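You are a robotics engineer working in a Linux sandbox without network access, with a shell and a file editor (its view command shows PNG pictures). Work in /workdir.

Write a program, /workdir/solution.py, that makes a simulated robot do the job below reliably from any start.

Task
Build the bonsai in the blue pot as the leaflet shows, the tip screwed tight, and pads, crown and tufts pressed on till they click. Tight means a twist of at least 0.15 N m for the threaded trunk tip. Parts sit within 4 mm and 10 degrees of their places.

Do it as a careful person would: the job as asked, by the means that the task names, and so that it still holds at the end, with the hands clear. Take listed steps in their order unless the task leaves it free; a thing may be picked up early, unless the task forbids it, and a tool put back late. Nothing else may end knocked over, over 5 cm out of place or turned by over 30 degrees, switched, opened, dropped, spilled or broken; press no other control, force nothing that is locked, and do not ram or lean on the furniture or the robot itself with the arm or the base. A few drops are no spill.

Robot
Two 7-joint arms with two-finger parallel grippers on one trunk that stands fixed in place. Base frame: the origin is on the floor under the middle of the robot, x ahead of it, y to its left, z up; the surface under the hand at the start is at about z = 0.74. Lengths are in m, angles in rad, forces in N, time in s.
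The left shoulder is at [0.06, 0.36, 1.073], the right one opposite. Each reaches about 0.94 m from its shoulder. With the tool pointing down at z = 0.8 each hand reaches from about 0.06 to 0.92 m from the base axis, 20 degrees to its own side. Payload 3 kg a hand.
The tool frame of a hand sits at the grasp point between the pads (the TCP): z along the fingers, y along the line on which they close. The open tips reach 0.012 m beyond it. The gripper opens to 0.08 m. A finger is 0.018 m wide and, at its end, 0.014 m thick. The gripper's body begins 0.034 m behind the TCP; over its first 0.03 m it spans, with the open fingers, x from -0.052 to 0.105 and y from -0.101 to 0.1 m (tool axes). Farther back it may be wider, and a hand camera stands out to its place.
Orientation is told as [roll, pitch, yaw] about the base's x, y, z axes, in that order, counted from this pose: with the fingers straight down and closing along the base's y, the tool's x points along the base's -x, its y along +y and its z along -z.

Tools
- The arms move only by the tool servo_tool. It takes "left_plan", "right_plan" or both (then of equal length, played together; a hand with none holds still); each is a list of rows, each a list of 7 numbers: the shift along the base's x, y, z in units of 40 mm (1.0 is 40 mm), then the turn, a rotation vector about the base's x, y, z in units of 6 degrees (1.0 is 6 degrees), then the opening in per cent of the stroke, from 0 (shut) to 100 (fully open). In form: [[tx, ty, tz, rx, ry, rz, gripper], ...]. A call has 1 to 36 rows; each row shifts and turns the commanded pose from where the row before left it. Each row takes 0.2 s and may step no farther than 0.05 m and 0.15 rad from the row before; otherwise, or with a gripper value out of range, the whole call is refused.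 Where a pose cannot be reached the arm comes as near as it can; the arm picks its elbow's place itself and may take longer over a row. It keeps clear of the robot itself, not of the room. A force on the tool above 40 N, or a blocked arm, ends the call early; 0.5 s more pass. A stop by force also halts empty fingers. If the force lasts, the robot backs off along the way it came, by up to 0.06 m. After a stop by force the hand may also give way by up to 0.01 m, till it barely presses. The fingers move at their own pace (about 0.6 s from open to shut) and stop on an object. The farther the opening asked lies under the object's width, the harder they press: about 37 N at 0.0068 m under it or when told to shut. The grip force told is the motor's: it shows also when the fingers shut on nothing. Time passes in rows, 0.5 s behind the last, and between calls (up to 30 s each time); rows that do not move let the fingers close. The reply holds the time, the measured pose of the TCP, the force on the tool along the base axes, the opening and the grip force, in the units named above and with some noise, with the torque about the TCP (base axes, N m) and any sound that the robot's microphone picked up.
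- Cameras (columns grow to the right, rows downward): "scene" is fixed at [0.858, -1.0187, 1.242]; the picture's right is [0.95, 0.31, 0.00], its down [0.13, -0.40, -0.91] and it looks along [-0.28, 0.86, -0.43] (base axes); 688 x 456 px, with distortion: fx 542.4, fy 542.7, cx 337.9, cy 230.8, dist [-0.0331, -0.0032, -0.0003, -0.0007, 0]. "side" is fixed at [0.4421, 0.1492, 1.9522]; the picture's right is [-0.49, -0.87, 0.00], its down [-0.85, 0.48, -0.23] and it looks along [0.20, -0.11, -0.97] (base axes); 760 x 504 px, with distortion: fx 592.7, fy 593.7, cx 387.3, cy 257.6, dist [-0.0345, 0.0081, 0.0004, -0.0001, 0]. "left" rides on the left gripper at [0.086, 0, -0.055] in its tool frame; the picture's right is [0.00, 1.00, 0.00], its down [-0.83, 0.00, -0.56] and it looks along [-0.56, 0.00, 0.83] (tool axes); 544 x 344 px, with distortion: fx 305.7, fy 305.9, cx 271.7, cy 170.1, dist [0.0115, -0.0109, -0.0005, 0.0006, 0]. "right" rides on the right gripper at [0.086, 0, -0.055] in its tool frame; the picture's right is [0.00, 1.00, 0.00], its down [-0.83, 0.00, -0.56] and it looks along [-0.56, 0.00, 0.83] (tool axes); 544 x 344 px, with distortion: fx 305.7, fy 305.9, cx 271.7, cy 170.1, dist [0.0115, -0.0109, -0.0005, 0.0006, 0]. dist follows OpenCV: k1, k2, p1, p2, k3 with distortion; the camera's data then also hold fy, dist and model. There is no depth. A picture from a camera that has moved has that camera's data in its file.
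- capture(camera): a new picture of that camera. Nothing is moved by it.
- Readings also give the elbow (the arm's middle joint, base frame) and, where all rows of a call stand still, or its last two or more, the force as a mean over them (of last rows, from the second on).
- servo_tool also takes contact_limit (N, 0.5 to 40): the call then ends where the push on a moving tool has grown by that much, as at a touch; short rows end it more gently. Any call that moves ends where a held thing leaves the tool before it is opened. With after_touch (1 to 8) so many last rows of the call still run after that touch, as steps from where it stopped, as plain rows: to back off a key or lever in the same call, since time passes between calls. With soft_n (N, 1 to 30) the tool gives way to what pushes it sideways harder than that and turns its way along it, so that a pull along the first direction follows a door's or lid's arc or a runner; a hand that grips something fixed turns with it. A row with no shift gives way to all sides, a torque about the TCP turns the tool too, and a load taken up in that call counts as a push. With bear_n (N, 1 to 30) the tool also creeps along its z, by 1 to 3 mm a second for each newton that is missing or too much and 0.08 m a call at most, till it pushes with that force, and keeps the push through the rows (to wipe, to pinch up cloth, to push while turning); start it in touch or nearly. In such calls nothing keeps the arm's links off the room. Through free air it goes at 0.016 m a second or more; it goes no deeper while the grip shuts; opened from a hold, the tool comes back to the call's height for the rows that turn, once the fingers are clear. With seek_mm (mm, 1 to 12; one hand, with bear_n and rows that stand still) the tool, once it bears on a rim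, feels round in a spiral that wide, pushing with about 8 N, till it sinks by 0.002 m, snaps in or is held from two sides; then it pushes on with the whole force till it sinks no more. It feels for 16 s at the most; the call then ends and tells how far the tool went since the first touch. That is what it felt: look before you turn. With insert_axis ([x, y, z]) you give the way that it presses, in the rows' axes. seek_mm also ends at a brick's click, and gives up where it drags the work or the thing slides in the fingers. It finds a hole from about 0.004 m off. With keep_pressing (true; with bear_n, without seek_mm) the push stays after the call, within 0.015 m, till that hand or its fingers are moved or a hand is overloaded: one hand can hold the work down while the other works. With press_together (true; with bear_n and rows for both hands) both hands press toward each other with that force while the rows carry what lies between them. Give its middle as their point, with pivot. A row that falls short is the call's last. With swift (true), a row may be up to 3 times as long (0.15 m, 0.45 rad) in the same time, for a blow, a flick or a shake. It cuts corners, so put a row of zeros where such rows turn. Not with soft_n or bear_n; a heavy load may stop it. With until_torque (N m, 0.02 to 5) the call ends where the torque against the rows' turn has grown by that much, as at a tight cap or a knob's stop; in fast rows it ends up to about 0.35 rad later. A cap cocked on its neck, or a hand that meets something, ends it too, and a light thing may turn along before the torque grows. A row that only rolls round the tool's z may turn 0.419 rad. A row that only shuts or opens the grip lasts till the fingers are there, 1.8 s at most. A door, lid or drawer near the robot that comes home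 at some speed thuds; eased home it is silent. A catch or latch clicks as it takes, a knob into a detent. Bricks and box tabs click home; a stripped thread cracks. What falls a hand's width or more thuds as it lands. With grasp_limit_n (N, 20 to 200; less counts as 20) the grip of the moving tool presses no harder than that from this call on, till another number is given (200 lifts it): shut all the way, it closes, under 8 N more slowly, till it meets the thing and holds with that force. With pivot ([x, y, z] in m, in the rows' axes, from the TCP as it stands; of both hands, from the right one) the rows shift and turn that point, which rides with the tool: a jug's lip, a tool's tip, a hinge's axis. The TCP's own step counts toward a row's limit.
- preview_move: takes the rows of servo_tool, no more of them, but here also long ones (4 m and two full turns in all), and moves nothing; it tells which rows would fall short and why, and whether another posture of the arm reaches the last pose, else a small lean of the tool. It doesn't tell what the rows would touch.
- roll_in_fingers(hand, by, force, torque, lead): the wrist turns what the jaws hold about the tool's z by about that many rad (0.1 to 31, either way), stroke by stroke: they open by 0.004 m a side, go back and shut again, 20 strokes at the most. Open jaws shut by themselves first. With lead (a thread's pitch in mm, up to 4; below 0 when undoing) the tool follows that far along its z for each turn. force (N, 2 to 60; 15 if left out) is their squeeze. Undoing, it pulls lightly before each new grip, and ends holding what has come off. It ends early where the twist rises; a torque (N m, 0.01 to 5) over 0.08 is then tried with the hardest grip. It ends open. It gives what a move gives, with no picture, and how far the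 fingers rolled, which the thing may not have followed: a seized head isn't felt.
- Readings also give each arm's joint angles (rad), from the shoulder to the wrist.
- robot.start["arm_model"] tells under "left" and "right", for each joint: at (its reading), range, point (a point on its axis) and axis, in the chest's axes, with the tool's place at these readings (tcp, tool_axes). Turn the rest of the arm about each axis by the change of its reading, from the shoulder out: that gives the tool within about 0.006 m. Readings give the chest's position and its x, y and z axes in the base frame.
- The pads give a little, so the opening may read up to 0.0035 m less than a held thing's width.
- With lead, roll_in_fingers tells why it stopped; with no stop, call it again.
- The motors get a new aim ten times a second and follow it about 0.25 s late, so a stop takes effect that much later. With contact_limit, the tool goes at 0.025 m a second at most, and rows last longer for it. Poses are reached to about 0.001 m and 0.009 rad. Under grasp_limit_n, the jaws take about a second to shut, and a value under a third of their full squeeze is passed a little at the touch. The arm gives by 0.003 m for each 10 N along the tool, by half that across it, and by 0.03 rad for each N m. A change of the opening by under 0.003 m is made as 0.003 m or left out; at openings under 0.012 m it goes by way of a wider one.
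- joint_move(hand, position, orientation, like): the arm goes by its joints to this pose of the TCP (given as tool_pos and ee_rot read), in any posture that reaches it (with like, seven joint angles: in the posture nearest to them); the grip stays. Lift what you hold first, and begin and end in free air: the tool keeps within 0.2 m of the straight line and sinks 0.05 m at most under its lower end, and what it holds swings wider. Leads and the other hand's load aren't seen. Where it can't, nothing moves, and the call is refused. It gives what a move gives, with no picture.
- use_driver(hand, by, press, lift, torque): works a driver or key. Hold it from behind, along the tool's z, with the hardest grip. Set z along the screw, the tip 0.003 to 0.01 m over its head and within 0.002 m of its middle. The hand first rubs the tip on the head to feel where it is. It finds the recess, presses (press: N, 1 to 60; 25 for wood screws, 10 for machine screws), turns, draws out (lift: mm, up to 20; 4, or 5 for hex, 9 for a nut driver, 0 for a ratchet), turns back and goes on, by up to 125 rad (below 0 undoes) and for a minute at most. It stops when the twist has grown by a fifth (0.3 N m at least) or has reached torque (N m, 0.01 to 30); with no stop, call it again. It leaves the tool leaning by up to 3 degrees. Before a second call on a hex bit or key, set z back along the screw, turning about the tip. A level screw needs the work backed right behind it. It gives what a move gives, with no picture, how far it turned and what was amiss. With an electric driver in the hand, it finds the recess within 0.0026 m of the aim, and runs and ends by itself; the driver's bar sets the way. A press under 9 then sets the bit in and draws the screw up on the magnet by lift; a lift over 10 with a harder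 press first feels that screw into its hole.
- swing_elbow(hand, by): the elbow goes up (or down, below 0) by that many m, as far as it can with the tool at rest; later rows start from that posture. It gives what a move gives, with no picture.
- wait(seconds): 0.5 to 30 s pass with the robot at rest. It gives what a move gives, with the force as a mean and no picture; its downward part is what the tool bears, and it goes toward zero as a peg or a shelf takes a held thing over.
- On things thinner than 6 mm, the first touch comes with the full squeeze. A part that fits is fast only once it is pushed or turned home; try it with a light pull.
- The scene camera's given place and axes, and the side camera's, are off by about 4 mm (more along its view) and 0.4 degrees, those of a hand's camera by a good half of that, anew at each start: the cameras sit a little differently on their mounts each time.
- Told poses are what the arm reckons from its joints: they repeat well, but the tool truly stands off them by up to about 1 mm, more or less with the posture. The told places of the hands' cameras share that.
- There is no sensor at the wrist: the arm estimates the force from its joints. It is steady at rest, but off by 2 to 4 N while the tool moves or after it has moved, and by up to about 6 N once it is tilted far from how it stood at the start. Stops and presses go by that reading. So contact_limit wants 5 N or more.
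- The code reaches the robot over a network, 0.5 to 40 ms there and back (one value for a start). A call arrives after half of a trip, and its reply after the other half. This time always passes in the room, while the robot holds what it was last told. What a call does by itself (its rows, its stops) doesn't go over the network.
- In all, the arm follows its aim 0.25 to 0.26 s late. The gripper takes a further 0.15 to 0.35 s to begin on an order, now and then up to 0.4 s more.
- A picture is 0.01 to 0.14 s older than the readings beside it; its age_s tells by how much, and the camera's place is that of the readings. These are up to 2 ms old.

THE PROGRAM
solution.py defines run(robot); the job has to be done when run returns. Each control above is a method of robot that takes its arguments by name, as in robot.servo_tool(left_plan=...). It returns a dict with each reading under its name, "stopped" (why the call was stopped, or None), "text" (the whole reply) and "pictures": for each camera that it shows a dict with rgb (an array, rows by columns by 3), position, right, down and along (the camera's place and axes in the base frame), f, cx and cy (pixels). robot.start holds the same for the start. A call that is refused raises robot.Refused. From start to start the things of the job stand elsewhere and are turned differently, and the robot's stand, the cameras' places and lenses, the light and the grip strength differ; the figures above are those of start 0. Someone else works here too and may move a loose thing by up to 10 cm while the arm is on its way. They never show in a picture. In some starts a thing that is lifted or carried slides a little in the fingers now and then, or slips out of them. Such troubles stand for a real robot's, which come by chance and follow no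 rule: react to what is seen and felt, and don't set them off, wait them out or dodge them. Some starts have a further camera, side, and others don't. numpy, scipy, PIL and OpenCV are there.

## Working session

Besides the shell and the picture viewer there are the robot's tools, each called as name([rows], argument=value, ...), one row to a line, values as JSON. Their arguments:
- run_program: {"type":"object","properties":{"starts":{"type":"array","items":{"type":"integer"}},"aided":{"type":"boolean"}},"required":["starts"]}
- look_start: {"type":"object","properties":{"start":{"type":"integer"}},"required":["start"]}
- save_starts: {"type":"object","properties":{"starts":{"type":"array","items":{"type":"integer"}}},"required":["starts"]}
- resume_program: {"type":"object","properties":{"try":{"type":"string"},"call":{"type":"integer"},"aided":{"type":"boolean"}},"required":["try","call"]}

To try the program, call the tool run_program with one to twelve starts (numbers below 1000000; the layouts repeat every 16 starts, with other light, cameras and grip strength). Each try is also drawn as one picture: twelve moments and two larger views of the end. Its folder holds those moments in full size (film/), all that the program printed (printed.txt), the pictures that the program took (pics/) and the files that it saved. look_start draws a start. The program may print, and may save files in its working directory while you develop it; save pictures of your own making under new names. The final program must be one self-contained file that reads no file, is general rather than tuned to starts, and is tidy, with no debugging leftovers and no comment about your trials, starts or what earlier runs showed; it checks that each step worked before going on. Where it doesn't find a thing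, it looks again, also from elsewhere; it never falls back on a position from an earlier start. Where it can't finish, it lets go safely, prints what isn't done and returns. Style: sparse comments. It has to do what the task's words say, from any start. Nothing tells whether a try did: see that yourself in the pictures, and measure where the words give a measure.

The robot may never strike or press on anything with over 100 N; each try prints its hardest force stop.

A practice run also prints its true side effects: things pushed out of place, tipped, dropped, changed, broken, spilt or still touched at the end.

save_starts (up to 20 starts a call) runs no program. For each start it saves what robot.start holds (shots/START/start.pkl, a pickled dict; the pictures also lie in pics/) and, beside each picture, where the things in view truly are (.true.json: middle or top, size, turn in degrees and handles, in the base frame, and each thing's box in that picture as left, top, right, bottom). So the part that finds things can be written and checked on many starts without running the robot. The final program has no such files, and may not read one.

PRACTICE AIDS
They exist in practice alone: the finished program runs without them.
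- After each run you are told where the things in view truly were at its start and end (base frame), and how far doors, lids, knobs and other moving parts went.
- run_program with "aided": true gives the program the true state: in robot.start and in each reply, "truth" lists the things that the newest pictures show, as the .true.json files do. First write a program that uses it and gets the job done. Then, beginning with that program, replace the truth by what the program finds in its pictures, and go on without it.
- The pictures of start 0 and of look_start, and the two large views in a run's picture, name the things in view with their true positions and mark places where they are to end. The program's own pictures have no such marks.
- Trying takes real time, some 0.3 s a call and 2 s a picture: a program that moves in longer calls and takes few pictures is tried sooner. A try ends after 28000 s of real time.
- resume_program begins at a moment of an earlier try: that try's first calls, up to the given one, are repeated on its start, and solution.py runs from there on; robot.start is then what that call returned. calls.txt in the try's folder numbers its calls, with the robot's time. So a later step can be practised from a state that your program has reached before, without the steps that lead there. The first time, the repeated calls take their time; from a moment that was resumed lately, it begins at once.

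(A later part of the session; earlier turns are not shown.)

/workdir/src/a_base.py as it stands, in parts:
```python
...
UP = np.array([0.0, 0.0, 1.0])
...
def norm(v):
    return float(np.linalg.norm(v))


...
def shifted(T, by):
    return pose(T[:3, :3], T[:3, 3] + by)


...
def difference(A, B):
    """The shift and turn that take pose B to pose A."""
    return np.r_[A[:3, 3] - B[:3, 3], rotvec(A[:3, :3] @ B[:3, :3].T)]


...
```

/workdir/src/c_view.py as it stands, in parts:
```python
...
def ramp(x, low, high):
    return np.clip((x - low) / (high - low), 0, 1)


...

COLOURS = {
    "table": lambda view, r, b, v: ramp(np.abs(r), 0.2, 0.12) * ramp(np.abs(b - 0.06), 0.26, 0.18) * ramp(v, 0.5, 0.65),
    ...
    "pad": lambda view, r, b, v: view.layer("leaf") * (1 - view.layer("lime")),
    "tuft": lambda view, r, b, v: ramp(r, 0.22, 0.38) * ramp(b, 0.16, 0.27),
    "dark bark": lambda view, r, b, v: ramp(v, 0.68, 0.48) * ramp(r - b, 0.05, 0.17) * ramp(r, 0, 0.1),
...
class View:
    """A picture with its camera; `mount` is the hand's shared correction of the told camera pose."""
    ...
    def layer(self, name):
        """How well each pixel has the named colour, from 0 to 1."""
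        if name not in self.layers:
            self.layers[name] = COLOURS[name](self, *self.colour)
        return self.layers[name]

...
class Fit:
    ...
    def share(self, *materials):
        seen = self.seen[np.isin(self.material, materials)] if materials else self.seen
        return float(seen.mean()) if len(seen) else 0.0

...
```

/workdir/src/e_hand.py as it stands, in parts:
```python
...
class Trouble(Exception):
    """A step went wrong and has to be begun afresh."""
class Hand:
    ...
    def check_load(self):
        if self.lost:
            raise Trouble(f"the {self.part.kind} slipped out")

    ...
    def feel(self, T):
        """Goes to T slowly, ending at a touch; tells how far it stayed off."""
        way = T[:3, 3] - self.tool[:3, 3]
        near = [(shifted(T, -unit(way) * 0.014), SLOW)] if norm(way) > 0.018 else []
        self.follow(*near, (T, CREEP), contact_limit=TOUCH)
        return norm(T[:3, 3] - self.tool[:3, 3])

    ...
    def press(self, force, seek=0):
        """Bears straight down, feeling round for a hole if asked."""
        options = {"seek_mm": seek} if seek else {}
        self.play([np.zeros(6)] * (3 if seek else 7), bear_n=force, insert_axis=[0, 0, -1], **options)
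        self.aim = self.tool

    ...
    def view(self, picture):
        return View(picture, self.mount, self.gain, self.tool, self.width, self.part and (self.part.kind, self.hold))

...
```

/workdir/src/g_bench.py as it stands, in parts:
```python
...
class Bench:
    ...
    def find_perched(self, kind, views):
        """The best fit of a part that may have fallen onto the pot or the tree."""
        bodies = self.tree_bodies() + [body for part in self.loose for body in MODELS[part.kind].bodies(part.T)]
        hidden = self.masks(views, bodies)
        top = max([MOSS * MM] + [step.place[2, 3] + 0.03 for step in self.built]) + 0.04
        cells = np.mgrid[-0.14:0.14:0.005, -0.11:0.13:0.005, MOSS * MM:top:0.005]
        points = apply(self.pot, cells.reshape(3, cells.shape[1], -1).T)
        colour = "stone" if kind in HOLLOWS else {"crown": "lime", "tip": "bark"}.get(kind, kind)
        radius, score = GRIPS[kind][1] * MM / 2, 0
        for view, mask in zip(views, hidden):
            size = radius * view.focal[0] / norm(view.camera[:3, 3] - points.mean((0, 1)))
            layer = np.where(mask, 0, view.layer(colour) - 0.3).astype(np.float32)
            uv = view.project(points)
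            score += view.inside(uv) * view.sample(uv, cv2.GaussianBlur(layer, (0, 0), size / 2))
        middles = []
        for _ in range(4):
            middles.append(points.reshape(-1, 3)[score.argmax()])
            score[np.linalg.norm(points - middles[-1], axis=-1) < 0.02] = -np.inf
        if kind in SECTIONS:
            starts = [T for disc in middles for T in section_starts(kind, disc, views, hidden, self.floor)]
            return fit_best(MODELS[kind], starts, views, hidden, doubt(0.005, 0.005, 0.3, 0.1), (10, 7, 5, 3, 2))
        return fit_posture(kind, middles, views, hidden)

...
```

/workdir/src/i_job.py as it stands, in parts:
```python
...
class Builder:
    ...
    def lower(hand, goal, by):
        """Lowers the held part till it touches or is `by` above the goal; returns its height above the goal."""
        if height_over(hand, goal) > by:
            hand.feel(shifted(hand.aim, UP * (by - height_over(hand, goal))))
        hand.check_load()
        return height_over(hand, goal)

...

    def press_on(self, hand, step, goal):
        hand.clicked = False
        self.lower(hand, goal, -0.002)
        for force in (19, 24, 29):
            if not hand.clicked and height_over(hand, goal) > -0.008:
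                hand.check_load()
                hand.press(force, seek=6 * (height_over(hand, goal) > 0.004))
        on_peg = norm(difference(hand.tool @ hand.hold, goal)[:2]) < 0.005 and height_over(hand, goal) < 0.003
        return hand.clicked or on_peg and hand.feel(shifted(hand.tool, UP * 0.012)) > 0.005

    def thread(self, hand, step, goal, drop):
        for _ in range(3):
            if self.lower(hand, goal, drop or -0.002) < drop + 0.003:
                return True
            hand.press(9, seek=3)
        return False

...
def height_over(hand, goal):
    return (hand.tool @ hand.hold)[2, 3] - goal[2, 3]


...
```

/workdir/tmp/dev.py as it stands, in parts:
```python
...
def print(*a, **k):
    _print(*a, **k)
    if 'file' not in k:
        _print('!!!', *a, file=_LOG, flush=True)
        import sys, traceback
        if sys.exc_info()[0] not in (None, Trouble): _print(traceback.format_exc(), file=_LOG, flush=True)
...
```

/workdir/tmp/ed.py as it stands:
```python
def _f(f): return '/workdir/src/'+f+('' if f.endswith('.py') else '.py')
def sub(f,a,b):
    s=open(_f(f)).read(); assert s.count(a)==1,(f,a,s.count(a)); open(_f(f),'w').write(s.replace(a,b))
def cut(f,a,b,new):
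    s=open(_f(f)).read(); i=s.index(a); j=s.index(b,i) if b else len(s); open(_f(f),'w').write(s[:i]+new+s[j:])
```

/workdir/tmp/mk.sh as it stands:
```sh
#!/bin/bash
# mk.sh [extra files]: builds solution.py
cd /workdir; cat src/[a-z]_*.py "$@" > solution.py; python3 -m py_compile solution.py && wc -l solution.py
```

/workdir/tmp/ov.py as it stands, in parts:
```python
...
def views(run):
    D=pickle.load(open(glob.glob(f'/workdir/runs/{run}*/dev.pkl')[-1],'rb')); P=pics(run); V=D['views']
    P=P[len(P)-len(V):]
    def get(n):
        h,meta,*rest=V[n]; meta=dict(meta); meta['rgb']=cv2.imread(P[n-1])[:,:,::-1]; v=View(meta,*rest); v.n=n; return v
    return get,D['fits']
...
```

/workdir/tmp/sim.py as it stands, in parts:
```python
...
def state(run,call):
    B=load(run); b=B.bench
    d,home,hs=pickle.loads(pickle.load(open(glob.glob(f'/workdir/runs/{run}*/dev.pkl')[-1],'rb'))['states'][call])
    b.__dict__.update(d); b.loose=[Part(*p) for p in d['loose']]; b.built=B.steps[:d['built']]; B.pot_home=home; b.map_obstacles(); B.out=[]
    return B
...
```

View /workdir/tmp/a.png

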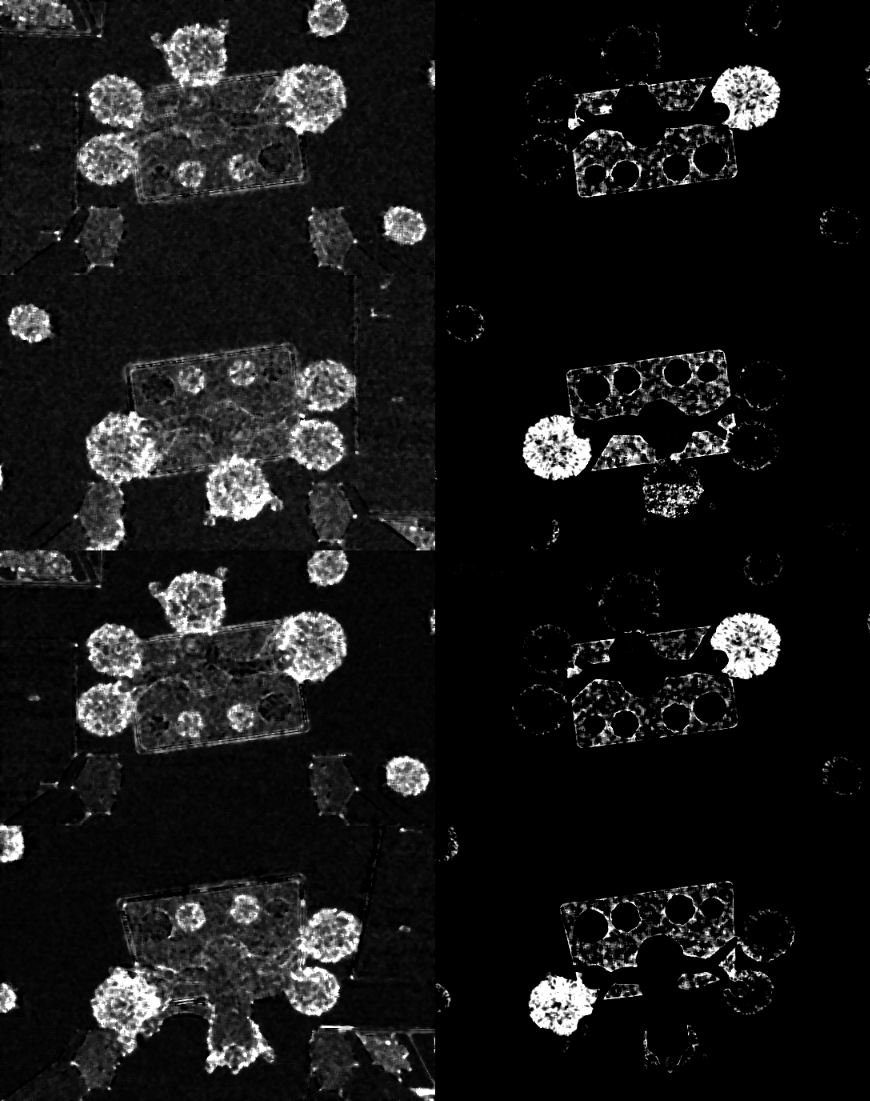

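```bash
cd /workdir/tmp; python3 - <<'E'
from ed import *
sub('c_view','''COLOURS = {''','''def speckle(bright):
    return cv2.medianBlur(np.abs(bright / cv2.medianBlur(bright, 5) - 1), 5)


COLOURS = {''')
sub('c_view','''    "tuft": lambda''','''    "crown": lambda view, r, b, v: view.layer("lime") * ramp(speckle(v), 0.02, 0.05),
    "tuft": lambda''')
sub('g_bench','''{"crown": "lime", "tip": "bark"}.get(kind, kind)''','''"bark" if kind == "tip" else kind''')
cut('i_job','''    def press_on(self''','''    def thread(self''','''    def press_on(self, hand, step, goal):
        """Presses till the click; where none is heard, the part has to be deep on its peg and to resist a light pull."""
        hand.clicked = False
        if self.lower(hand, goal, -0.002) > step.entry + 0.005:
            raise Trouble(f"something is in the way of the {step.kind}")
        for force in (19, 24, 29):
            if not hand.clicked and height_over(hand, goal) > -0.008:
                hand.check_load()
                hand.press(force, seek=6 * (height_over(hand, goal) > 0.004))
        on_peg = norm(difference(hand.tool @ hand.hold, goal)[:2]) < 0.003 and height_over(hand, goal) < 0.0015
        return hand.clicked or on_peg and hand.feel(shifted(hand.tool, UP * 0.012)) > 0.005

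''')
E
sed -n '/def press_on/,/def stand_tip/p' ../src/i_job.py
cat > q57.py <<'E'
from sim import *
from ov import views
def vs(run,ns):
    get,f=views(run); V=[View.__new__(View) for _ in ns]
    for v,n in zip(V,ns): v.__dict__.update(get(n).__dict__)
    return V
for call,a in ((536,17),(621,39),(711,66)):
    B=state('054_start120',call); V=vs('054_start120',range(a,a+8))
    f=B.bench.find_perched('crown',V); print((f.T[:3,3]*1e3).round(),f.T[:3,2].round(2),f.share())
E
python3 q57.py
```

```text
    def press_on(self, hand, step, goal):
        """Presses till the click; where none is heard, the part has to be deep on its peg and to resist a light pull."""
        hand.clicked = False
        if self.lower(hand, goal, -0.002) > step.entry + 0.005:
            raise Trouble(f"something is in the way of the {step.kind}")
        for force in (19, 24, 29):
            if not hand.clicked and height_over(hand, goal) > -0.008:
                hand.check_load()
                hand.press(force, seek=6 * (height_over(hand, goal) > 0.004))
        on_peg = norm(difference(hand.tool @ hand.hold, goal)[:2]) < 0.003 and height_over(hand, goal) < 0.0015
        return hand.clicked or on_peg and hand.feel(shifted(hand.tool, UP * 0.012)) > 0.005

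    def thread(self, hand, step, goal, drop):
        for _ in range(3):
            if self.lower(hand, goal, drop or -0.002) < drop + 0.003:
                return True
            hand.press(9, seek=3)
        return False

    def stand_tip(self, hand, step, goal):
[ 624. -106.  854.] [0.01 0.05 1.  ] 0.9681159420289855
[ 624. -106.  854.] [0.01 0.07 1.  ] 0.9708454810495627
[ 625. -106.  854.] [0.   0.06 1.  ] 0.9744318181818182
```

```bash
cd /workdir; rm -rf src_bak10; cp -r src src_bak10; bash tmp/mk.sh tmp/dev.py
```

```text
2561 solution.py
```

run_program(starts=[126,127,128,129,130,131,132,133,134,135,136,137])

```text
start 126: the program ran to its end; ended at 926 s after 491 calls; force stops 0; side effects: none; picture: runs/055_start126/film.png
truly, at the start (base frame, m): glazed pot middle [0.645, 0.02, 0.839], turned -90.0 degrees; large rock middle [0.488, 0.051, 0.76], turned -85.0 degrees; medium rock middle [0.417, 0.03, 0.755], turned 56.0 degrees; small rock middle [0.781, 0.029, 0.753], turned 40.0 degrees; thickest trunk section middle [0.526, 0.352, 0.768], turned 177.0 degrees; thick trunk section middle [0.549, 0.535, 0.759], turned 44.0 degrees; medium trunk section middle [0.505, 0.26, 0.768], turned -96.0 degrees; thin trunk section middle [0.782, 0.143, 0.759], turned -149.0 degrees; thinnest trunk section middle [0.74, 0.338, 0.758], turned 5.0 degrees; blossom tuft middle [0.509, -0.069, 0.75], turned 39.0 degrees; blossom tuft middle [0.414, 0.101, 0.75], turned 12.0 degrees; foliage pad middle [0.469, -0.411, 0.75], turned -44.0 degrees; foliage pad middle [0.869, -0.094, 0.75], turned -2.0 degrees; foliage pad middle [0.761, -0.469, 0.75], turned 49.0 degrees; foliage pad middle [0.538, -0.23, 0.75], turned -112.0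 degrees; foliage pad middle [0.64, -0.131, 0.75], turned 91.0 degrees
truly, at the end (base frame, m): glazed pot middle [0.606, 0.023, 0.839], turned -90.0 degrees; large rock middle [0.572, -0.041, 0.797], turned -34.0 degrees; medium rock middle [0.635, -0.053, 0.792], turned 178.0 degrees; small rock middle [0.953, 0.185, 0.75], turned -13.0 degrees; thickest trunk section middle [0.526, 0.352, 0.768], turned 177.0 degrees; thick trunk section middle [0.549, 0.535, 0.759], turned 44.0 degrees; medium trunk section middle [0.505, 0.26, 0.768], turned -96.0 degrees; thin trunk section middle [0.433, -0.072, 0.759], turned 90.0 degrees; thinnest trunk section middle [0.74, 0.338, 0.758], turned 5.0 degrees; blossom tuft middle [0.509, -0.069, 0.75], turned 39.0 degrees; blossom tuft middle [0.414, 0.101, 0.75], turned 12.0 degrees; foliage pad middle [0.469, -0.411, 0.75], turned -44.0 degrees; foliage pad middle [0.869, -0.094, 0.75], turned -2.0 degrees; foliage pad middle [0.761, -0.469, 0.75], turned 49.0 degrees; foliage pad middle [0.538, -0.23, 0.75], turned -112.0 degrees; foliage pad middle [0.64, -0.131, 0.75], turned 91.0 degrees
large rock: the small rock slipped out
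small rock: no grasp takes the small rock to its place
small rock: no grasp takes the small rock to its place
small rock: no grasp takes the small rock to its place
small rock: no grasp takes the small rock to its place
small rock: no grasp takes the small rock to its place
small rock: no grasp takes the small rock to its place
small rock: no grasp takes the small rock to its place
small rock: no grasp takes the small rock to its place
small rock: no grasp takes the small rock to its place
small rock: no grasp takes the small rock to its place
Not done: small rock, tuft, tuft, red section, yellow section, blue section, white section, orange section, tip, pad on the red section, pad on the red section, pad on the yellow section, pad on the yellow section, pad on the blue section, pad on the blue section, pad on the white section, pad on the orange section, crown on the tip

start 127: the program ran to its end; ended at 1194 s after 621 calls; force stops 0; side effects: none; picture: runs/055_start127/film.png
truly, at the start (base frame, m): glazed pot middle [0.645, 0.02, 0.839], turned -90.0 degrees; large rock middle [0.466, -0.048, 0.76], turned -95.0 degrees; medium rock middle [0.478, -0.109, 0.755], turned 139.0 degrees; small rock middle [0.545, 0.113, 0.753], turned -102.0 degrees; thickest trunk section middle [0.475, 0.285, 0.767], turned -152.0 degrees; thick trunk section middle [0.615, 0.377, 0.764], turned -106.0 degrees; medium trunk section middle [0.451, 0.161, 0.76], turned -83.0 degrees; thin trunk section middle [0.891, 0.11, 0.759], turned -69.0 degrees; thinnest trunk section middle [0.63, 0.2, 0.768], turned -25.0 degrees; blossom tuft middle [0.521, 0.039, 0.75], turned -14.0 degrees; blossom tuft middle [0.551, -0.211, 0.75], turned -55.0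 degrees; foliage pad middle [0.778, -0.3, 0.75], turned -176.0 degrees; foliage pad middle [0.638, -0.218, 0.75], turned -175.0 degrees; foliage pad middle [0.596, -0.308, 0.75], turned -149.0 degrees; foliage pad middle [0.778, 0.073, 0.75], turned 83.0 degrees; foliage pad middle [0.553, -0.455, 0.75], turned -149.0 degrees
truly, at the end (base frame, m): glazed pot middle [0.645, 0.02, 0.839], turned -90.0 degrees; large rock middle [0.611, -0.045, 0.797], turned -14.0 degrees; medium rock middle [0.674, -0.054, 0.792], turned -102.0 degrees; small rock middle [0.609, 0.091, 0.79], turned -152.0 degrees; thickest trunk section middle [0.664, 0.073, 0.817], turned -90.0 degrees; thick trunk section middle [0.667, -0.016, 0.843], turned -90.0 degrees; medium trunk section middle [0.692, 0.03, 0.869], turned -89.0 degrees; thin trunk section middle [0.663, 0.05, 0.895], turned -90.0 degrees; thinnest trunk section middle [0.659, 0.008, 0.921], turned -90.0 degrees; blossom tuft middle [0.605, -0.004, 0.796], turned 56.0 degrees; blossom tuft middle [0.605, 0.056, 0.796], turned 25.0 degrees; foliage pad middle [0.696, -0.058, 0.862], turned 164.0 degrees; foliage pad middle [0.635, 0.132, 0.836], turned -45.0 degrees; foliage pad middle [0.64, -0.076, 0.862], turned -38.0 degrees; foliage pad middle [0.736, 0.003, 0.888], turned 47.0 degrees; foliage pad middle [0.653, 0.084, 0.914], turned -29.0 degrees
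The bonsai is built.

start 128: the program ran to its end; ended at 1278 s after 675 calls; force stops 0; side effects: none; picture: runs/055_start128/film.png
truly, at the start (base frame, m): glazed pot middle [0.72, -0.035, 0.839], turned -78.0 degrees; large rock middle [0.581, 0.051, 0.76], turned -60.0 degrees; medium rock middle [0.597, -0.028, 0.755], turned 109.0 degrees; small rock middle [0.511, -0.069, 0.753], turned -135.0 degrees; thickest trunk section middle [0.868, 0.169, 0.755], turned 86.0 degrees; thick trunk section middle [0.614, 0.353, 0.768], turned -4.0 degrees; medium trunk section middle [0.601, 0.156, 0.768], turned -91.0 degrees; thin trunk section middle [0.489, 0.243, 0.759], turned 76.0 degrees; thinnest trunk section middle [0.703, 0.189, 0.768], turned 4.0 degrees; blossom tuft middle [0.856, -0.023, 0.75], turned 152.0 degrees; blossom tuft middle [0.581, -0.191, 0.75], turned 3.0 degrees; foliage pad middle [0.683, -0.497, 0.75], turned 6.0 degrees; foliage pad middle [0.539, -0.296, 0.75], turned 144.0 degrees; foliage pad middle [0.563, -0.467, 0.75], turned 43.0 degrees; foliage pad middle [0.583, -0.094, 0.75], turned 0.0 degrees; foliage pad middle [0.788, -0.349, 0.75], turned 141.0 degrees
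truly, at the end (base frame, m): glazed pot middle [0.654, -0.077, 0.839], turned -78.0 degrees; large rock middle [0.635, -0.148, 0.797], turned -116.0 degrees; medium rock middle [0.697, -0.143, 0.792], turned -35.0 degrees; small rock middle [0.603, -0.014, 0.79], turned 177.0 degrees; thickest trunk section middle [0.661, -0.021, 0.817], turned -78.0 degrees; thick trunk section middle [0.684, -0.107, 0.843], turned -77.0 degrees; medium trunk section middle [0.698, -0.058, 0.869], turned -78.0 degrees; thin trunk section middle [0.665, -0.044, 0.895], turned -77.0 degrees; thinnest trunk section middle [0.671, -0.086, 0.921], turned -78.0 degrees; blossom tuft middle [0.608, -0.05, 0.796], turned 122.0 degrees; blossom tuft middle [0.62, -0.109, 0.796], turned 63.0 degrees; foliage pad middle [0.671, -0.118, 0.94], turned -54.0 degrees; foliage pad middle [0.72, -0.142, 0.862], turned 73.0 degrees; foliage pad middle [0.648, -0.013, 0.914], turned 133.0 degrees; foliage pad middle [0.669, -0.172, 0.862], turned 171.0 degrees; foliage pad middle [0.746, -0.076, 0.888], turned -49.0 degrees
The bonsai is built.

start 129: the program ran to its end; ended at 1185 s after 613 calls; force stops 0; side effects: none; picture: runs/055_start129/film.png
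truly, at the start (base frame, m): glazed pot middle [0.608, -0.198, 0.839], turned -112.0 degrees; large rock middle [0.46, -0.063, 0.76], turned -94.0 degrees; medium rock middle [0.291, -0.326, 0.755], turned 125.0 degrees; small rock middle [0.41, -0.093, 0.753], turned 151.0 degrees; thickest trunk section middle [0.479, 0.131, 0.768], turned 174.0 degrees; thick trunk section middle [0.493, 0.235, 0.768], turned -12.0 degrees; medium trunk section middle [0.353, 0.042, 0.758], turned -100.0 degrees; thin trunk section middle [0.648, 0.205, 0.768], turned 119.0 degrees; thinnest trunk section middle [0.525, 0.342, 0.759], turned 37.0 degrees; blossom tuft middle [0.316, -0.103, 0.75], turned -55.0 degrees; blossom tuft middle [0.369, -0.256, 0.75], turned 116.0 degrees; foliage pad middle [0.442, -0.325, 0.75], turned -92.0 degrees; foliage pad middle [0.366, -0.405, 0.75], turned 144.0 degrees; foliage pad middle [0.629, -0.533, 0.75], turned 93.0 degrees; foliage pad middle [0.377, -0.502, 0.75], turned 146.0 degrees; foliage pad middle [0.309, -0.627, 0.75], turned -169.0 degrees
truly, at the end (base frame, m): glazed pot middle [0.607, -0.198, 0.839], turned -112.0 degrees; large rock middle [0.553, -0.247, 0.797], turned -102.0 degrees; medium rock middle [0.605, -0.276, 0.792], turned 15.0 degrees; small rock middle [0.601, -0.118, 0.79], turned 34.0 degrees; thickest trunk section middle [0.644, -0.156, 0.817], turned -111.0 degrees; thick trunk section middle [0.614, -0.24, 0.843], turned -112.0 degrees; medium trunk section middle [0.654, -0.206, 0.869], turned -112.0 degrees; thin trunk section middle [0.635, -0.177, 0.895], turned -112.0 degrees; thinnest trunk section middle [0.616, -0.215, 0.921], turned -112.0 degrees; blossom tuft middle [0.583,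 -0.15, 0.796], turned -145.0 degrees; blossom tuft middle [0.561, -0.206, 0.796], turned -33.0 degrees; foliage pad middle [0.639, -0.09, 0.836], turned -51.0 degrees; foliage pad middle [0.625, -0.289, 0.862], turned 114.0 degrees; foliage pad middle [0.684, -0.249, 0.888], turned -136.0 degrees; foliage pad middle [0.701, -0.195, 0.888], turned 26.0 degrees; foliage pad middle [0.598, -0.242, 0.94], turned 152.0 degrees
white section: the white slipped out
The bonsai is built.

start 130: the program ran to its end; ended at 1129 s after 594 calls; force stops 0; side effects: none; picture: runs/055_start130/film.png
truly, at the start (base frame, m): glazed pot middle [0.698, -0.032, 0.839], turned -92.0 degrees; large rock middle [0.538, -0.022, 0.76], turned -117.0 degrees; medium rock middle [0.685, -0.384, 0.755], turned 52.0 degrees; small rock middle [0.652, -0.177, 0.753], turned -96.0 degrees; thickest trunk section middle [0.565, 0.248, 0.768], turned -178.0 degrees; thick trunk section middle [0.547, 0.37, 0.763], turned 162.0 degrees; medium trunk section middle [0.551, 0.156, 0.768], turned -91.0 degrees; thin trunk section middle [0.69, 0.422, 0.759], turned 166.0 degrees; thinnest trunk section middle [0.809, 0.194, 0.759], turned 125.0 degrees; blossom tuft middle [0.725, -0.25, 0.75], turned 101.0 degrees; blossom tuft middle [0.462, 0.26, 0.75], turned -176.0 degrees; foliage pad middle [0.829, -0.299, 0.75], turned -15.0 degrees; foliage pad middle [0.62, -0.301, 0.75], turned -10.0 degrees; foliage pad middle [0.78, -0.39, 0.75], turned 99.0 degrees; foliage pad middle [0.501, -0.102, 0.75], turned 80.0 degrees; foliage pad middle [0.576, -0.109, 0.75], turned -10.0 degrees
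truly, at the end (base frame, m): glazed pot middle [0.698, -0.032, 0.839], turned -92.0 degrees; large rock middle [0.662, -0.098, 0.797], turned 141.0 degrees; medium rock middle [0.725, -0.108, 0.792], turned -179.0 degrees; small rock middle [0.664, 0.042, 0.79], turned 135.0 degrees; thickest trunk section middle [0.719, 0.02, 0.817], turned -92.0 degrees; thick trunk section middle [0.719, -0.068, 0.843], turned -92.0 degrees; medium trunk section middle [0.745, -0.024, 0.869], turned -92.0 degrees; thin trunk section middle [0.717, -0.002, 0.895], turned -93.0 degrees; thinnest trunk section middle [0.712, -0.045, 0.921], turned -92.0 degrees; blossom tuft middle [0.657, -0.055, 0.796], turned 71.0 degrees; blossom tuft middle [0.659, 0.005, 0.796], turned -55.0 degrees; foliage pad middle [0.787, -0.055, 0.888], turned 75.0 degrees; foliage pad middle [0.745, -0.111, 0.862], turned -30.0 degrees; foliage pad middle [0.709, 0.032, 0.914], turned -141.0 degrees; foliage pad middle [0.692, 0.08, 0.836], turned 170.0 degrees; foliage pad middle [0.749, 0.062, 0.836], turned -110.0 degrees
The bonsai is built.

start 131: the program ran to its end; ended at 1205 s after 611 calls; force stops 0; side effects: none; picture: runs/055_start131/film.png
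truly, at the start (base frame, m): glazed pot middle [0.695, 0.02, 0.839], turned -90.0 degrees; large rock middle [0.525, 0.0, 0.76], turned -59.0 degrees; medium rock middle [0.873, -0.017, 0.755], turned 90.0 degrees; small rock middle [0.813, -0.119, 0.753], turned -165.0 degrees; thickest trunk section middle [0.591, 0.277, 0.766], turned 19.0 degrees; thick trunk section middle [0.683, 0.53, 0.755], turned -11.0 degrees; medium trunk section middle [0.484, 0.104, 0.756], turned 102.0 degrees; thin trunk section middle [0.789, 0.277, 0.759], turned 161.0 degrees; thinnest trunk section middle [0.701, 0.175, 0.768], turned -14.0 degrees; blossom tuft middle [0.469, -0.082, 0.75], turned 69.0 degrees; blossom tuft middle [0.576, 0.08, 0.75], turned -85.0 degrees; foliage pad middle [0.504, -0.42, 0.75], turned -44.0 degrees; foliage pad middle [0.501, -0.3, 0.75], turned 81.0 degrees; foliage pad middle [0.629, -0.32, 0.75], turned 78.0 degrees; foliage pad middle [0.685, -0.197, 0.75], turned -66.0 degrees; foliage pad middle [0.816, -0.023, 0.75], turned -178.0 degrees
truly, at the end (base frame, m): glazed pot middle [0.657, 0.018, 0.839], turned -112.0 degrees; large rock middle [0.601, -0.031, 0.797], turned 162.0 degrees; medium rock middle [0.654, -0.061, 0.792], turned 104.0 degrees; small rock middle [0.651, 0.097, 0.79], turned -34.0 degrees; thickest trunk section middle [0.695, 0.06, 0.817], turned -112.0 degrees; thick trunk section middle [0.664, -0.023, 0.843], turned -112.0 degrees; medium trunk section middle [0.704, 0.01, 0.869], turned -111.0 degrees; thin trunk section middle [0.684, 0.039, 0.895], turned -111.0 degrees; thinnest trunk section middle [0.665, 0.001, 0.921], turned -112.0 degrees; blossom tuft middle [0.634, 0.066, 0.796], turned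 177.0 degrees; blossom tuft middle [0.611, 0.011, 0.796], turned -27.0 degrees; foliage pad middle [0.647, -0.026, 0.94], turned 75.0 degrees; foliage pad middle [0.734, -0.033, 0.888], turned -129.0 degrees; foliage pad middle [0.674, -0.073, 0.862], turned 18.0 degrees; foliage pad middle [0.738, 0.088, 0.836], turned -134.0 degrees; foliage pad middle [0.616, -0.069, 0.862], turned -173.0 degrees
The bonsai is built.

start 132: the program ran to its end; ended at 1501 s after 744 calls; force stops 0; side effects: none; picture: runs/055_start132/film.png
truly, at the start (base frame, m): glazed pot middle [0.745, 0.07, 0.839], turned -90.0 degrees; large rock middle [0.597, 0.145, 0.76], turned -84.0 degrees; medium rock middle [0.55, 0.09, 0.755], turned 71.0 degrees; small rock middle [0.639, -0.031, 0.753], turned -148.0 degrees; thickest trunk section middle [0.615, 0.348, 0.768], turned -178.0 degrees; thick trunk section middle [0.578, 0.54, 0.755], turned -3.0 degrees; medium trunk section middle [0.649, 0.233, 0.764], turned 179.0 degrees; thin trunk section middle [0.843, 0.405, 0.759], turned 83.0 degrees; thinnest trunk section middle [0.736, 0.533, 0.759], turned -144.0 degrees; blossom tuft middle [0.524, 0.167, 0.75], turned -66.0 degrees; blossom tuft middle [0.6, 0.029, 0.75], turned -100.0 degrees; foliage pad middle [0.539, -0.14, 0.75], turned 178.0 degrees; foliage pad middle [0.555, -0.054, 0.75], turned 125.0 degrees; foliage pad middle [0.667, -0.338, 0.75], turned -67.0 degrees; foliage pad middle [0.914, -0.23, 0.75], turned -69.0 degrees; foliage pad middle [0.835, -0.11, 0.75], turned -94.0 degrees
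truly, at the end (base frame, m): glazed pot middle [0.706, 0.075, 0.839], turned -91.0 degrees; large rock middle [0.672, 0.012, 0.797], turned -70.0 degrees; medium rock middle [0.733, 0.003, 0.792], turned -18.0 degrees; small rock middle [0.672, 0.148, 0.79], turned -126.0 degrees; thickest trunk section middle [0.727, 0.128, 0.817], turned -91.0 degrees; thick trunk section middle [0.728, 0.039, 0.843], turned -91.0 degrees; medium trunk section middle [0.753, 0.084, 0.869], turned -91.0 degrees; thin trunk section middle [0.724, 0.105, 0.895], turned -90.0 degrees; thinnest trunk section middle [0.72, 0.063, 0.921], turned -92.0 degrees; blossom tuft middle [0.667, 0.112, 0.796], turned -158.0 degrees; blossom tuft middle [0.666, 0.052, 0.797], turned -68.0 degrees; foliage pad middle [0.755, -0.004, 0.862], turned 158.0 degrees; foliage pad middle [0.757, 0.17, 0.836], turned -5.0 degrees; foliage pad middle [0.796, 0.054, 0.888], turned 123.0 degrees; foliage pad middle [0.715, 0.139, 0.914], turned -139.0 degrees; foliage pad middle [0.699, -0.021, 0.862], turned -63.0 degrees
The bonsai is built.

start 133: the program ran to its end; ended at 1136 s after 587 calls; force stops 0; side effects: none; picture: runs/055_start133/film.png
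truly, at the start (base frame, m): glazed pot middle [0.663, -0.081, 0.839], turned -171.0 degrees; large rock middle [0.485, -0.114, 0.76], turned -110.0 degrees; medium rock middle [0.553, 0.073, 0.755], turned -115.0 degrees; small rock middle [0.411, -0.298, 0.753], turned 115.0 degrees; thickest trunk section middle [0.454, 0.267, 0.768], turned -176.0 degrees; thick trunk section middle [0.476, 0.41, 0.763], turned -160.0 degrees; medium trunk section middle [0.444, 0.174, 0.768], turned -89.0 degrees; thin trunk section middle [0.704, 0.231, 0.759], turned 109.0 degrees; thinnest trunk section middle [0.6, 0.191, 0.768], turned -105.0 degrees; blossom tuft middle [0.347, 0.046, 0.75], turned 97.0 degrees; blossom tuft middle [0.432, -0.054, 0.75], turned -45.0 degrees; foliage pad middle [0.389, -0.145, 0.75], turned -26.0 degrees; foliage pad middle [0.638, -0.376, 0.75], turned 14.0 degrees; foliage pad middle [0.411, -0.411, 0.75], turned 124.0 degrees; foliage pad middle [0.699, -0.25, 0.75], turned -5.0 degrees; foliage pad middle [0.604, -0.296, 0.75], turned 153.0 degrees
truly, at the end (base frame, m): glazed pot middle [0.662, -0.094, 0.839], turned -174.0 degrees; large rock middle [0.591, -0.067, 0.797], turned 40.0 degrees; medium rock middle [0.592, -0.129, 0.792], turned -61.0 degrees; small rock middle [0.729, -0.05, 0.79], turned 85.0 degrees; thickest trunk section middle [0.716, -0.107, 0.817], turned -174.0 degrees; thick trunk section middle [0.629, -0.121, 0.843], turned -172.0 degrees; medium trunk section middle [0.677, -0.139, 0.869], turned -173.0 degrees; thin trunk section middle [0.694, -0.108, 0.895], turned -173.0 degrees; thinnest trunk section middle [0.651, -0.11, 0.921], turned -174.0 degrees; blossom tuft middle [0.693, -0.051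, 0.796], turned 146.0 degrees; blossom tuft middle [0.633, -0.057, 0.796], turned 112.0 degrees; foliage pad middle [0.654, -0.186, 0.888], turned -136.0 degrees; foliage pad middle [0.71, -0.175, 0.888], turned -57.0 degrees; foliage pad middle [0.726, -0.095, 0.914], turned 26.0 degrees; foliage pad middle [0.762, -0.131, 0.836], turned 95.0 degrees; foliage pad middle [0.772, -0.072, 0.836], turned 102.0 degrees
The bonsai is built.

start 134: the program ran to its end; ended at 1396 s after 729 calls; force stops 0; side effects: none; picture: runs/055_start134/film.png
truly, at the start (base frame, m): glazed pot middle [0.736, 0.109, 0.839], turned 110.0 degrees; large rock middle [0.583, 0.181, 0.76], turned -73.0 degrees; medium rock middle [0.497, 0.022, 0.755], turned 107.0 degrees; small rock middle [0.545, 0.093, 0.753], turned -73.0 degrees; thickest trunk section middle [0.565, 0.398, 0.768], turned -178.0 degrees; thick trunk section middle [0.564, 0.503, 0.768], turned -4.0 degrees; medium trunk section middle [0.551, 0.306, 0.768], turned -91.0 degrees; thin trunk section middle [0.768, 0.547, 0.759], turned 55.0 degrees; thinnest trunk section middle [0.809, 0.435, 0.759], turned -15.0 degrees; blossom tuft middle [0.52, 0.223, 0.75], turned 87.0 degrees; blossom tuft middle [0.456, 0.382, 0.75], turned -158.0 degrees; foliage pad middle [0.789, -0.124, 0.75], turned -119.0 degrees; foliage pad middle [0.593, -0.104, 0.75], turned -72.0 degrees; foliage pad middle [0.499, -0.348, 0.75], turned -53.0 degrees; foliage pad middle [0.669, -0.215, 0.75], turned 132.0 degrees; foliage pad middle [0.872, -0.224, 0.75], turned 98.0 degrees
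truly, at the end (base frame, m): glazed pot middle [0.697, 0.108, 0.839], turned 129.0 degrees; large rock middle [0.683, 0.18, 0.797], turned -123.0 degrees; medium rock middle [0.628, 0.147, 0.792], turned 166.0 degrees; small rock middle [0.771, 0.074, 0.79], turned -89.0 degrees; thickest trunk section middle [0.715, 0.054, 0.817], turned 129.0 degrees; thick trunk section middle [0.657, 0.121, 0.843], turned 129.0 degrees; medium trunk section middle [0.667, 0.071, 0.869], turned 129.0 degrees; thin trunk section middle [0.702, 0.074, 0.895], turned 131.0 degrees; thinnest trunk section middle [0.678, 0.108, 0.921], turned 128.0 degrees; blossom tuft middle [0.712, 0.152, 0.796], turned 86.0 degrees; blossom tuft middle [0.75, 0.105, 0.796], turned 11.0 degrees; foliage pad middle [0.641, 0.186, 0.862], turned 161.0 degrees; foliage pad middle [0.775, 0.027, 0.836], turned -92.0 degrees; foliage pad middle [0.663, 0.137, 0.94], turned -113.0 degrees; foliage pad middle [0.609, 0.136, 0.862], turned 4.0 degrees; foliage pad middle [0.654, 0.024, 0.888], turned -152.0 degrees
orange section: the orange slipped out
pad on the yellow section: the pad slipped out
pad on the yellow section: the pad slipped out
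The bonsai is built.

start 135: the program ran to its end; ended at 1209 s after 633 calls; force stops 0; side effects: none; picture: runs/055_start135/film.png
truly, at the start (base frame, m): glazed pot middle [0.591, 0.015, 0.839], turned -89.0 degrees; large rock middle [0.396, 0.103, 0.76], turned -67.0 degrees; medium rock middle [0.449, 0.036, 0.755], turned -103.0 degrees; small rock middle [0.444, -0.059, 0.753], turned -47.0 degrees; thickest trunk section middle [0.446, 0.329, 0.768], turned -176.0 degrees; thick trunk section middle [0.419, 0.521, 0.759], turned 131.0 degrees; medium trunk section middle [0.415, 0.209, 0.767], turned -94.0 degrees; thin trunk section middle [0.678, 0.39, 0.759], turned 104.0 degrees; thinnest trunk section middle [0.539, 0.241, 0.768], turned 7.0 degrees; blossom tuft middle [0.385, -0.054, 0.75], turned -159.0 degrees; blossom tuft middle [0.754, 0.062, 0.75], turned 133.0 degrees; foliage pad middle [0.382, 0.023, 0.75], turned -76.0 degrees; foliage pad middle [0.411, -0.137, 0.75], turned -92.0 degrees; foliage pad middle [0.585, -0.2, 0.75], turned 57.0 degrees; foliage pad middle [0.748, -0.184, 0.75], turned 63.0 degrees; foliage pad middle [0.395, -0.392, 0.75], turned -96.0 degrees
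truly, at the end (base frame, m): glazed pot middle [0.592, 0.013, 0.839], turned -88.0 degrees; large rock middle [0.559, -0.054, 0.797], turned 42.0 degrees; medium rock middle [0.622, -0.06, 0.792], turned -11.0 degrees; small rock middle [0.554, 0.083, 0.79], turned -81.0 degrees; thickest trunk section middle [0.609, 0.066, 0.817], turned -88.0 degrees; thick trunk section middle [0.615, -0.022, 0.843], turned -88.0 degrees; medium trunk section middle [0.638, 0.023, 0.869], turned -88.0 degrees; thin trunk section middle [0.609, 0.043, 0.895], turned -88.0 degrees; thinnest trunk section middle [0.606, 0.001, 0.921], turned -89.0 degrees; blossom tuft middle [0.551, 0.047, 0.796], turned -98.0 degrees; blossom tuft middle [0.553, -0.013, 0.796], turned -37.0 degrees; foliage pad middle [0.637, 0.11, 0.836], turned 45.0 degrees; foliage pad middle [0.589, -0.083, 0.862], turned 109.0 degrees; foliage pad middle [0.579, 0.124, 0.836], turned 138.0 degrees; foliage pad middle [0.645, -0.064, 0.862], turned -16.0 degrees; foliage pad middle [0.601, -0.031, 0.94], turned -176.0 degrees
The bonsai is built.

start 136: the program ran to its end; ended at 1228 s after 661 calls; force stops 0; side effects: none; picture: runs/055_start136/film.png
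truly, at the start (base frame, m): glazed pot middle [0.591, -0.021, 0.839], turned -82.0 degrees; large rock middle [0.406, -0.022, 0.76], turned -90.0 degrees; medium rock middle [0.35, 0.11, 0.755], turned -67.0 degrees; small rock middle [0.775, -0.316, 0.753], turned 42.0 degrees; thickest trunk section middle [0.383, 0.336, 0.761], turned 146.0 degrees; thick trunk section middle [0.403, 0.527, 0.755], turned 119.0 degrees; medium trunk section middle [0.491, 0.195, 0.767], turned 62.0 degrees; thin trunk section middle [0.549, 0.401, 0.768], turned 116.0 degrees; thinnest trunk section middle [0.712, -0.021, 0.759], turned 96.0 degrees; blossom tuft middle [0.443, 0.098, 0.75], turned -75.0 degrees; blossom tuft middle [0.381, -0.11, 0.75], turned 72.0 degrees; foliage pad middle [0.47, -0.278, 0.75], turned -78.0 degrees; foliage pad middle [0.489, -0.453, 0.75], turned 149.0 degrees; foliage pad middle [0.407, -0.359, 0.75], turned 90.0 degrees; foliage pad middle [0.489, -0.204, 0.75], turned -93.0 degrees; foliage pad middle [0.448, -0.117, 0.75], turned -150.0 degrees
truly, at the end (base frame, m): glazed pot middle [0.591, -0.021, 0.839], turned -82.0 degrees; large rock middle [0.567, -0.089, 0.797], turned -18.0 degrees; medium rock middle [0.63, -0.09, 0.792], turned -61.0 degrees; small rock middle [0.545, 0.045, 0.79], turned 77.0 degrees; thickest trunk section middle [0.602, 0.034, 0.817], turned -81.0 degrees; thick trunk section middle [0.618, -0.053, 0.843], turned -82.0 degrees; medium trunk section middle [0.636, -0.005, 0.869], turned -82.0 degrees; thin trunk section middle [0.604, 0.012, 0.895], turned -82.0 degrees; thinnest trunk section middle [0.607, -0.031, 0.921], turned -82.0 degrees; blossom tuft middle [0.555, -0.05, 0.796], turned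 -115.0 degrees; blossom tuft middle [0.547, 0.009, 0.796], turned 13.0 degrees; foliage pad middle [0.683, -0.027, 0.888], turned 92.0 degrees; foliage pad middle [0.605, -0.063, 0.94], turned -71.0 degrees; foliage pad middle [0.59, 0.044, 0.914], turned -100.0 degrees; foliage pad middle [0.599, -0.117, 0.862], turned 148.0 degrees; foliage pad middle [0.625, 0.081, 0.836], turned 140.0 degrees
large rock: the orange is not where it was
crown on the tip: the crown slipped out
The bonsai is built.

start 137: the program ran to its end; ended at 1167 s after 600 calls; force stops 0; side effects: none; picture: runs/055_start137/film.png
truly, at the start (base frame, m): glazed pot middle [0.634, -0.08, 0.839], turned 169.0 degrees; large rock middle [0.478, 0.006, 0.76], turned -83.0 degrees; medium rock middle [0.722, 0.082, 0.755], turned 129.0 degrees; small rock middle [0.554, -0.37, 0.753], turned 130.0 degrees; thickest trunk section middle [0.515, 0.248, 0.768], turned -178.0 degrees; thick trunk section middle [0.501, 0.411, 0.76], turned 32.0 degrees; medium trunk section middle [0.574, 0.081, 0.756], turned 113.0 degrees; thin trunk section middle [0.695, 0.379, 0.77], turned -1.0 degrees; thinnest trunk section middle [0.696, 0.331, 0.77], turned -178.0 degrees; blossom tuft middle [0.408, -0.056, 0.75], turned -138.0 degrees; blossom tuft middle [0.441, 0.062, 0.75], turned -113.0 degrees; foliage pad middle [0.816, -0.308, 0.75], turned 173.0 degrees; foliage pad middle [0.44, -0.298, 0.75], turned -43.0 degrees; foliage pad middle [0.443, -0.516, 0.75], turned 14.0 degrees; foliage pad middle [0.729, -0.301, 0.75], turned 5.0 degrees; foliage pad middle [0.534, -0.303, 0.75], turned -85.0 degrees
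truly, at the end (base frame, m): glazed pot middle [0.633, -0.08, 0.839], turned 169.0 degrees; large rock middle [0.572, -0.035, 0.797], turned 91.0 degrees; medium rock middle [0.556, -0.093, 0.792], turned -28.0 degrees; small rock middle [0.711, -0.057, 0.79], turned -15.0 degrees; thickest trunk section middle [0.682, -0.108, 0.817], turned 169.0 degrees; thick trunk section middle [0.594, -0.095, 0.843], turned 170.0 degrees; medium trunk section middle [0.634, -0.127, 0.869], turned 170.0 degrees; thin trunk section middle [0.66, -0.102, 0.895], turned 170.0 degrees; thinnest trunk section middle [0.619, -0.092, 0.921], turned 169.0 degrees; blossom tuft middle [0.617, -0.036, 0.796], turned -147.0 degrees; blossom tuft middle [0.676, -0.047, 0.796], turned -33.0 degrees; foliage pad middle [0.598, -0.165, 0.888], turned -127.0 degrees; foliage pad middle [0.655, -0.171, 0.888], turned 67.0 degrees; foliage pad middle [0.589, -0.08, 0.94], turned -175.0 degrees; foliage pad middle [0.54, -0.057, 0.862], turned -5.0 degrees; foliage pad middle [0.548, -0.115, 0.862], turned -35.0 degrees
pad on the yellow section: the pad is not where it was
The bonsai is built.
```

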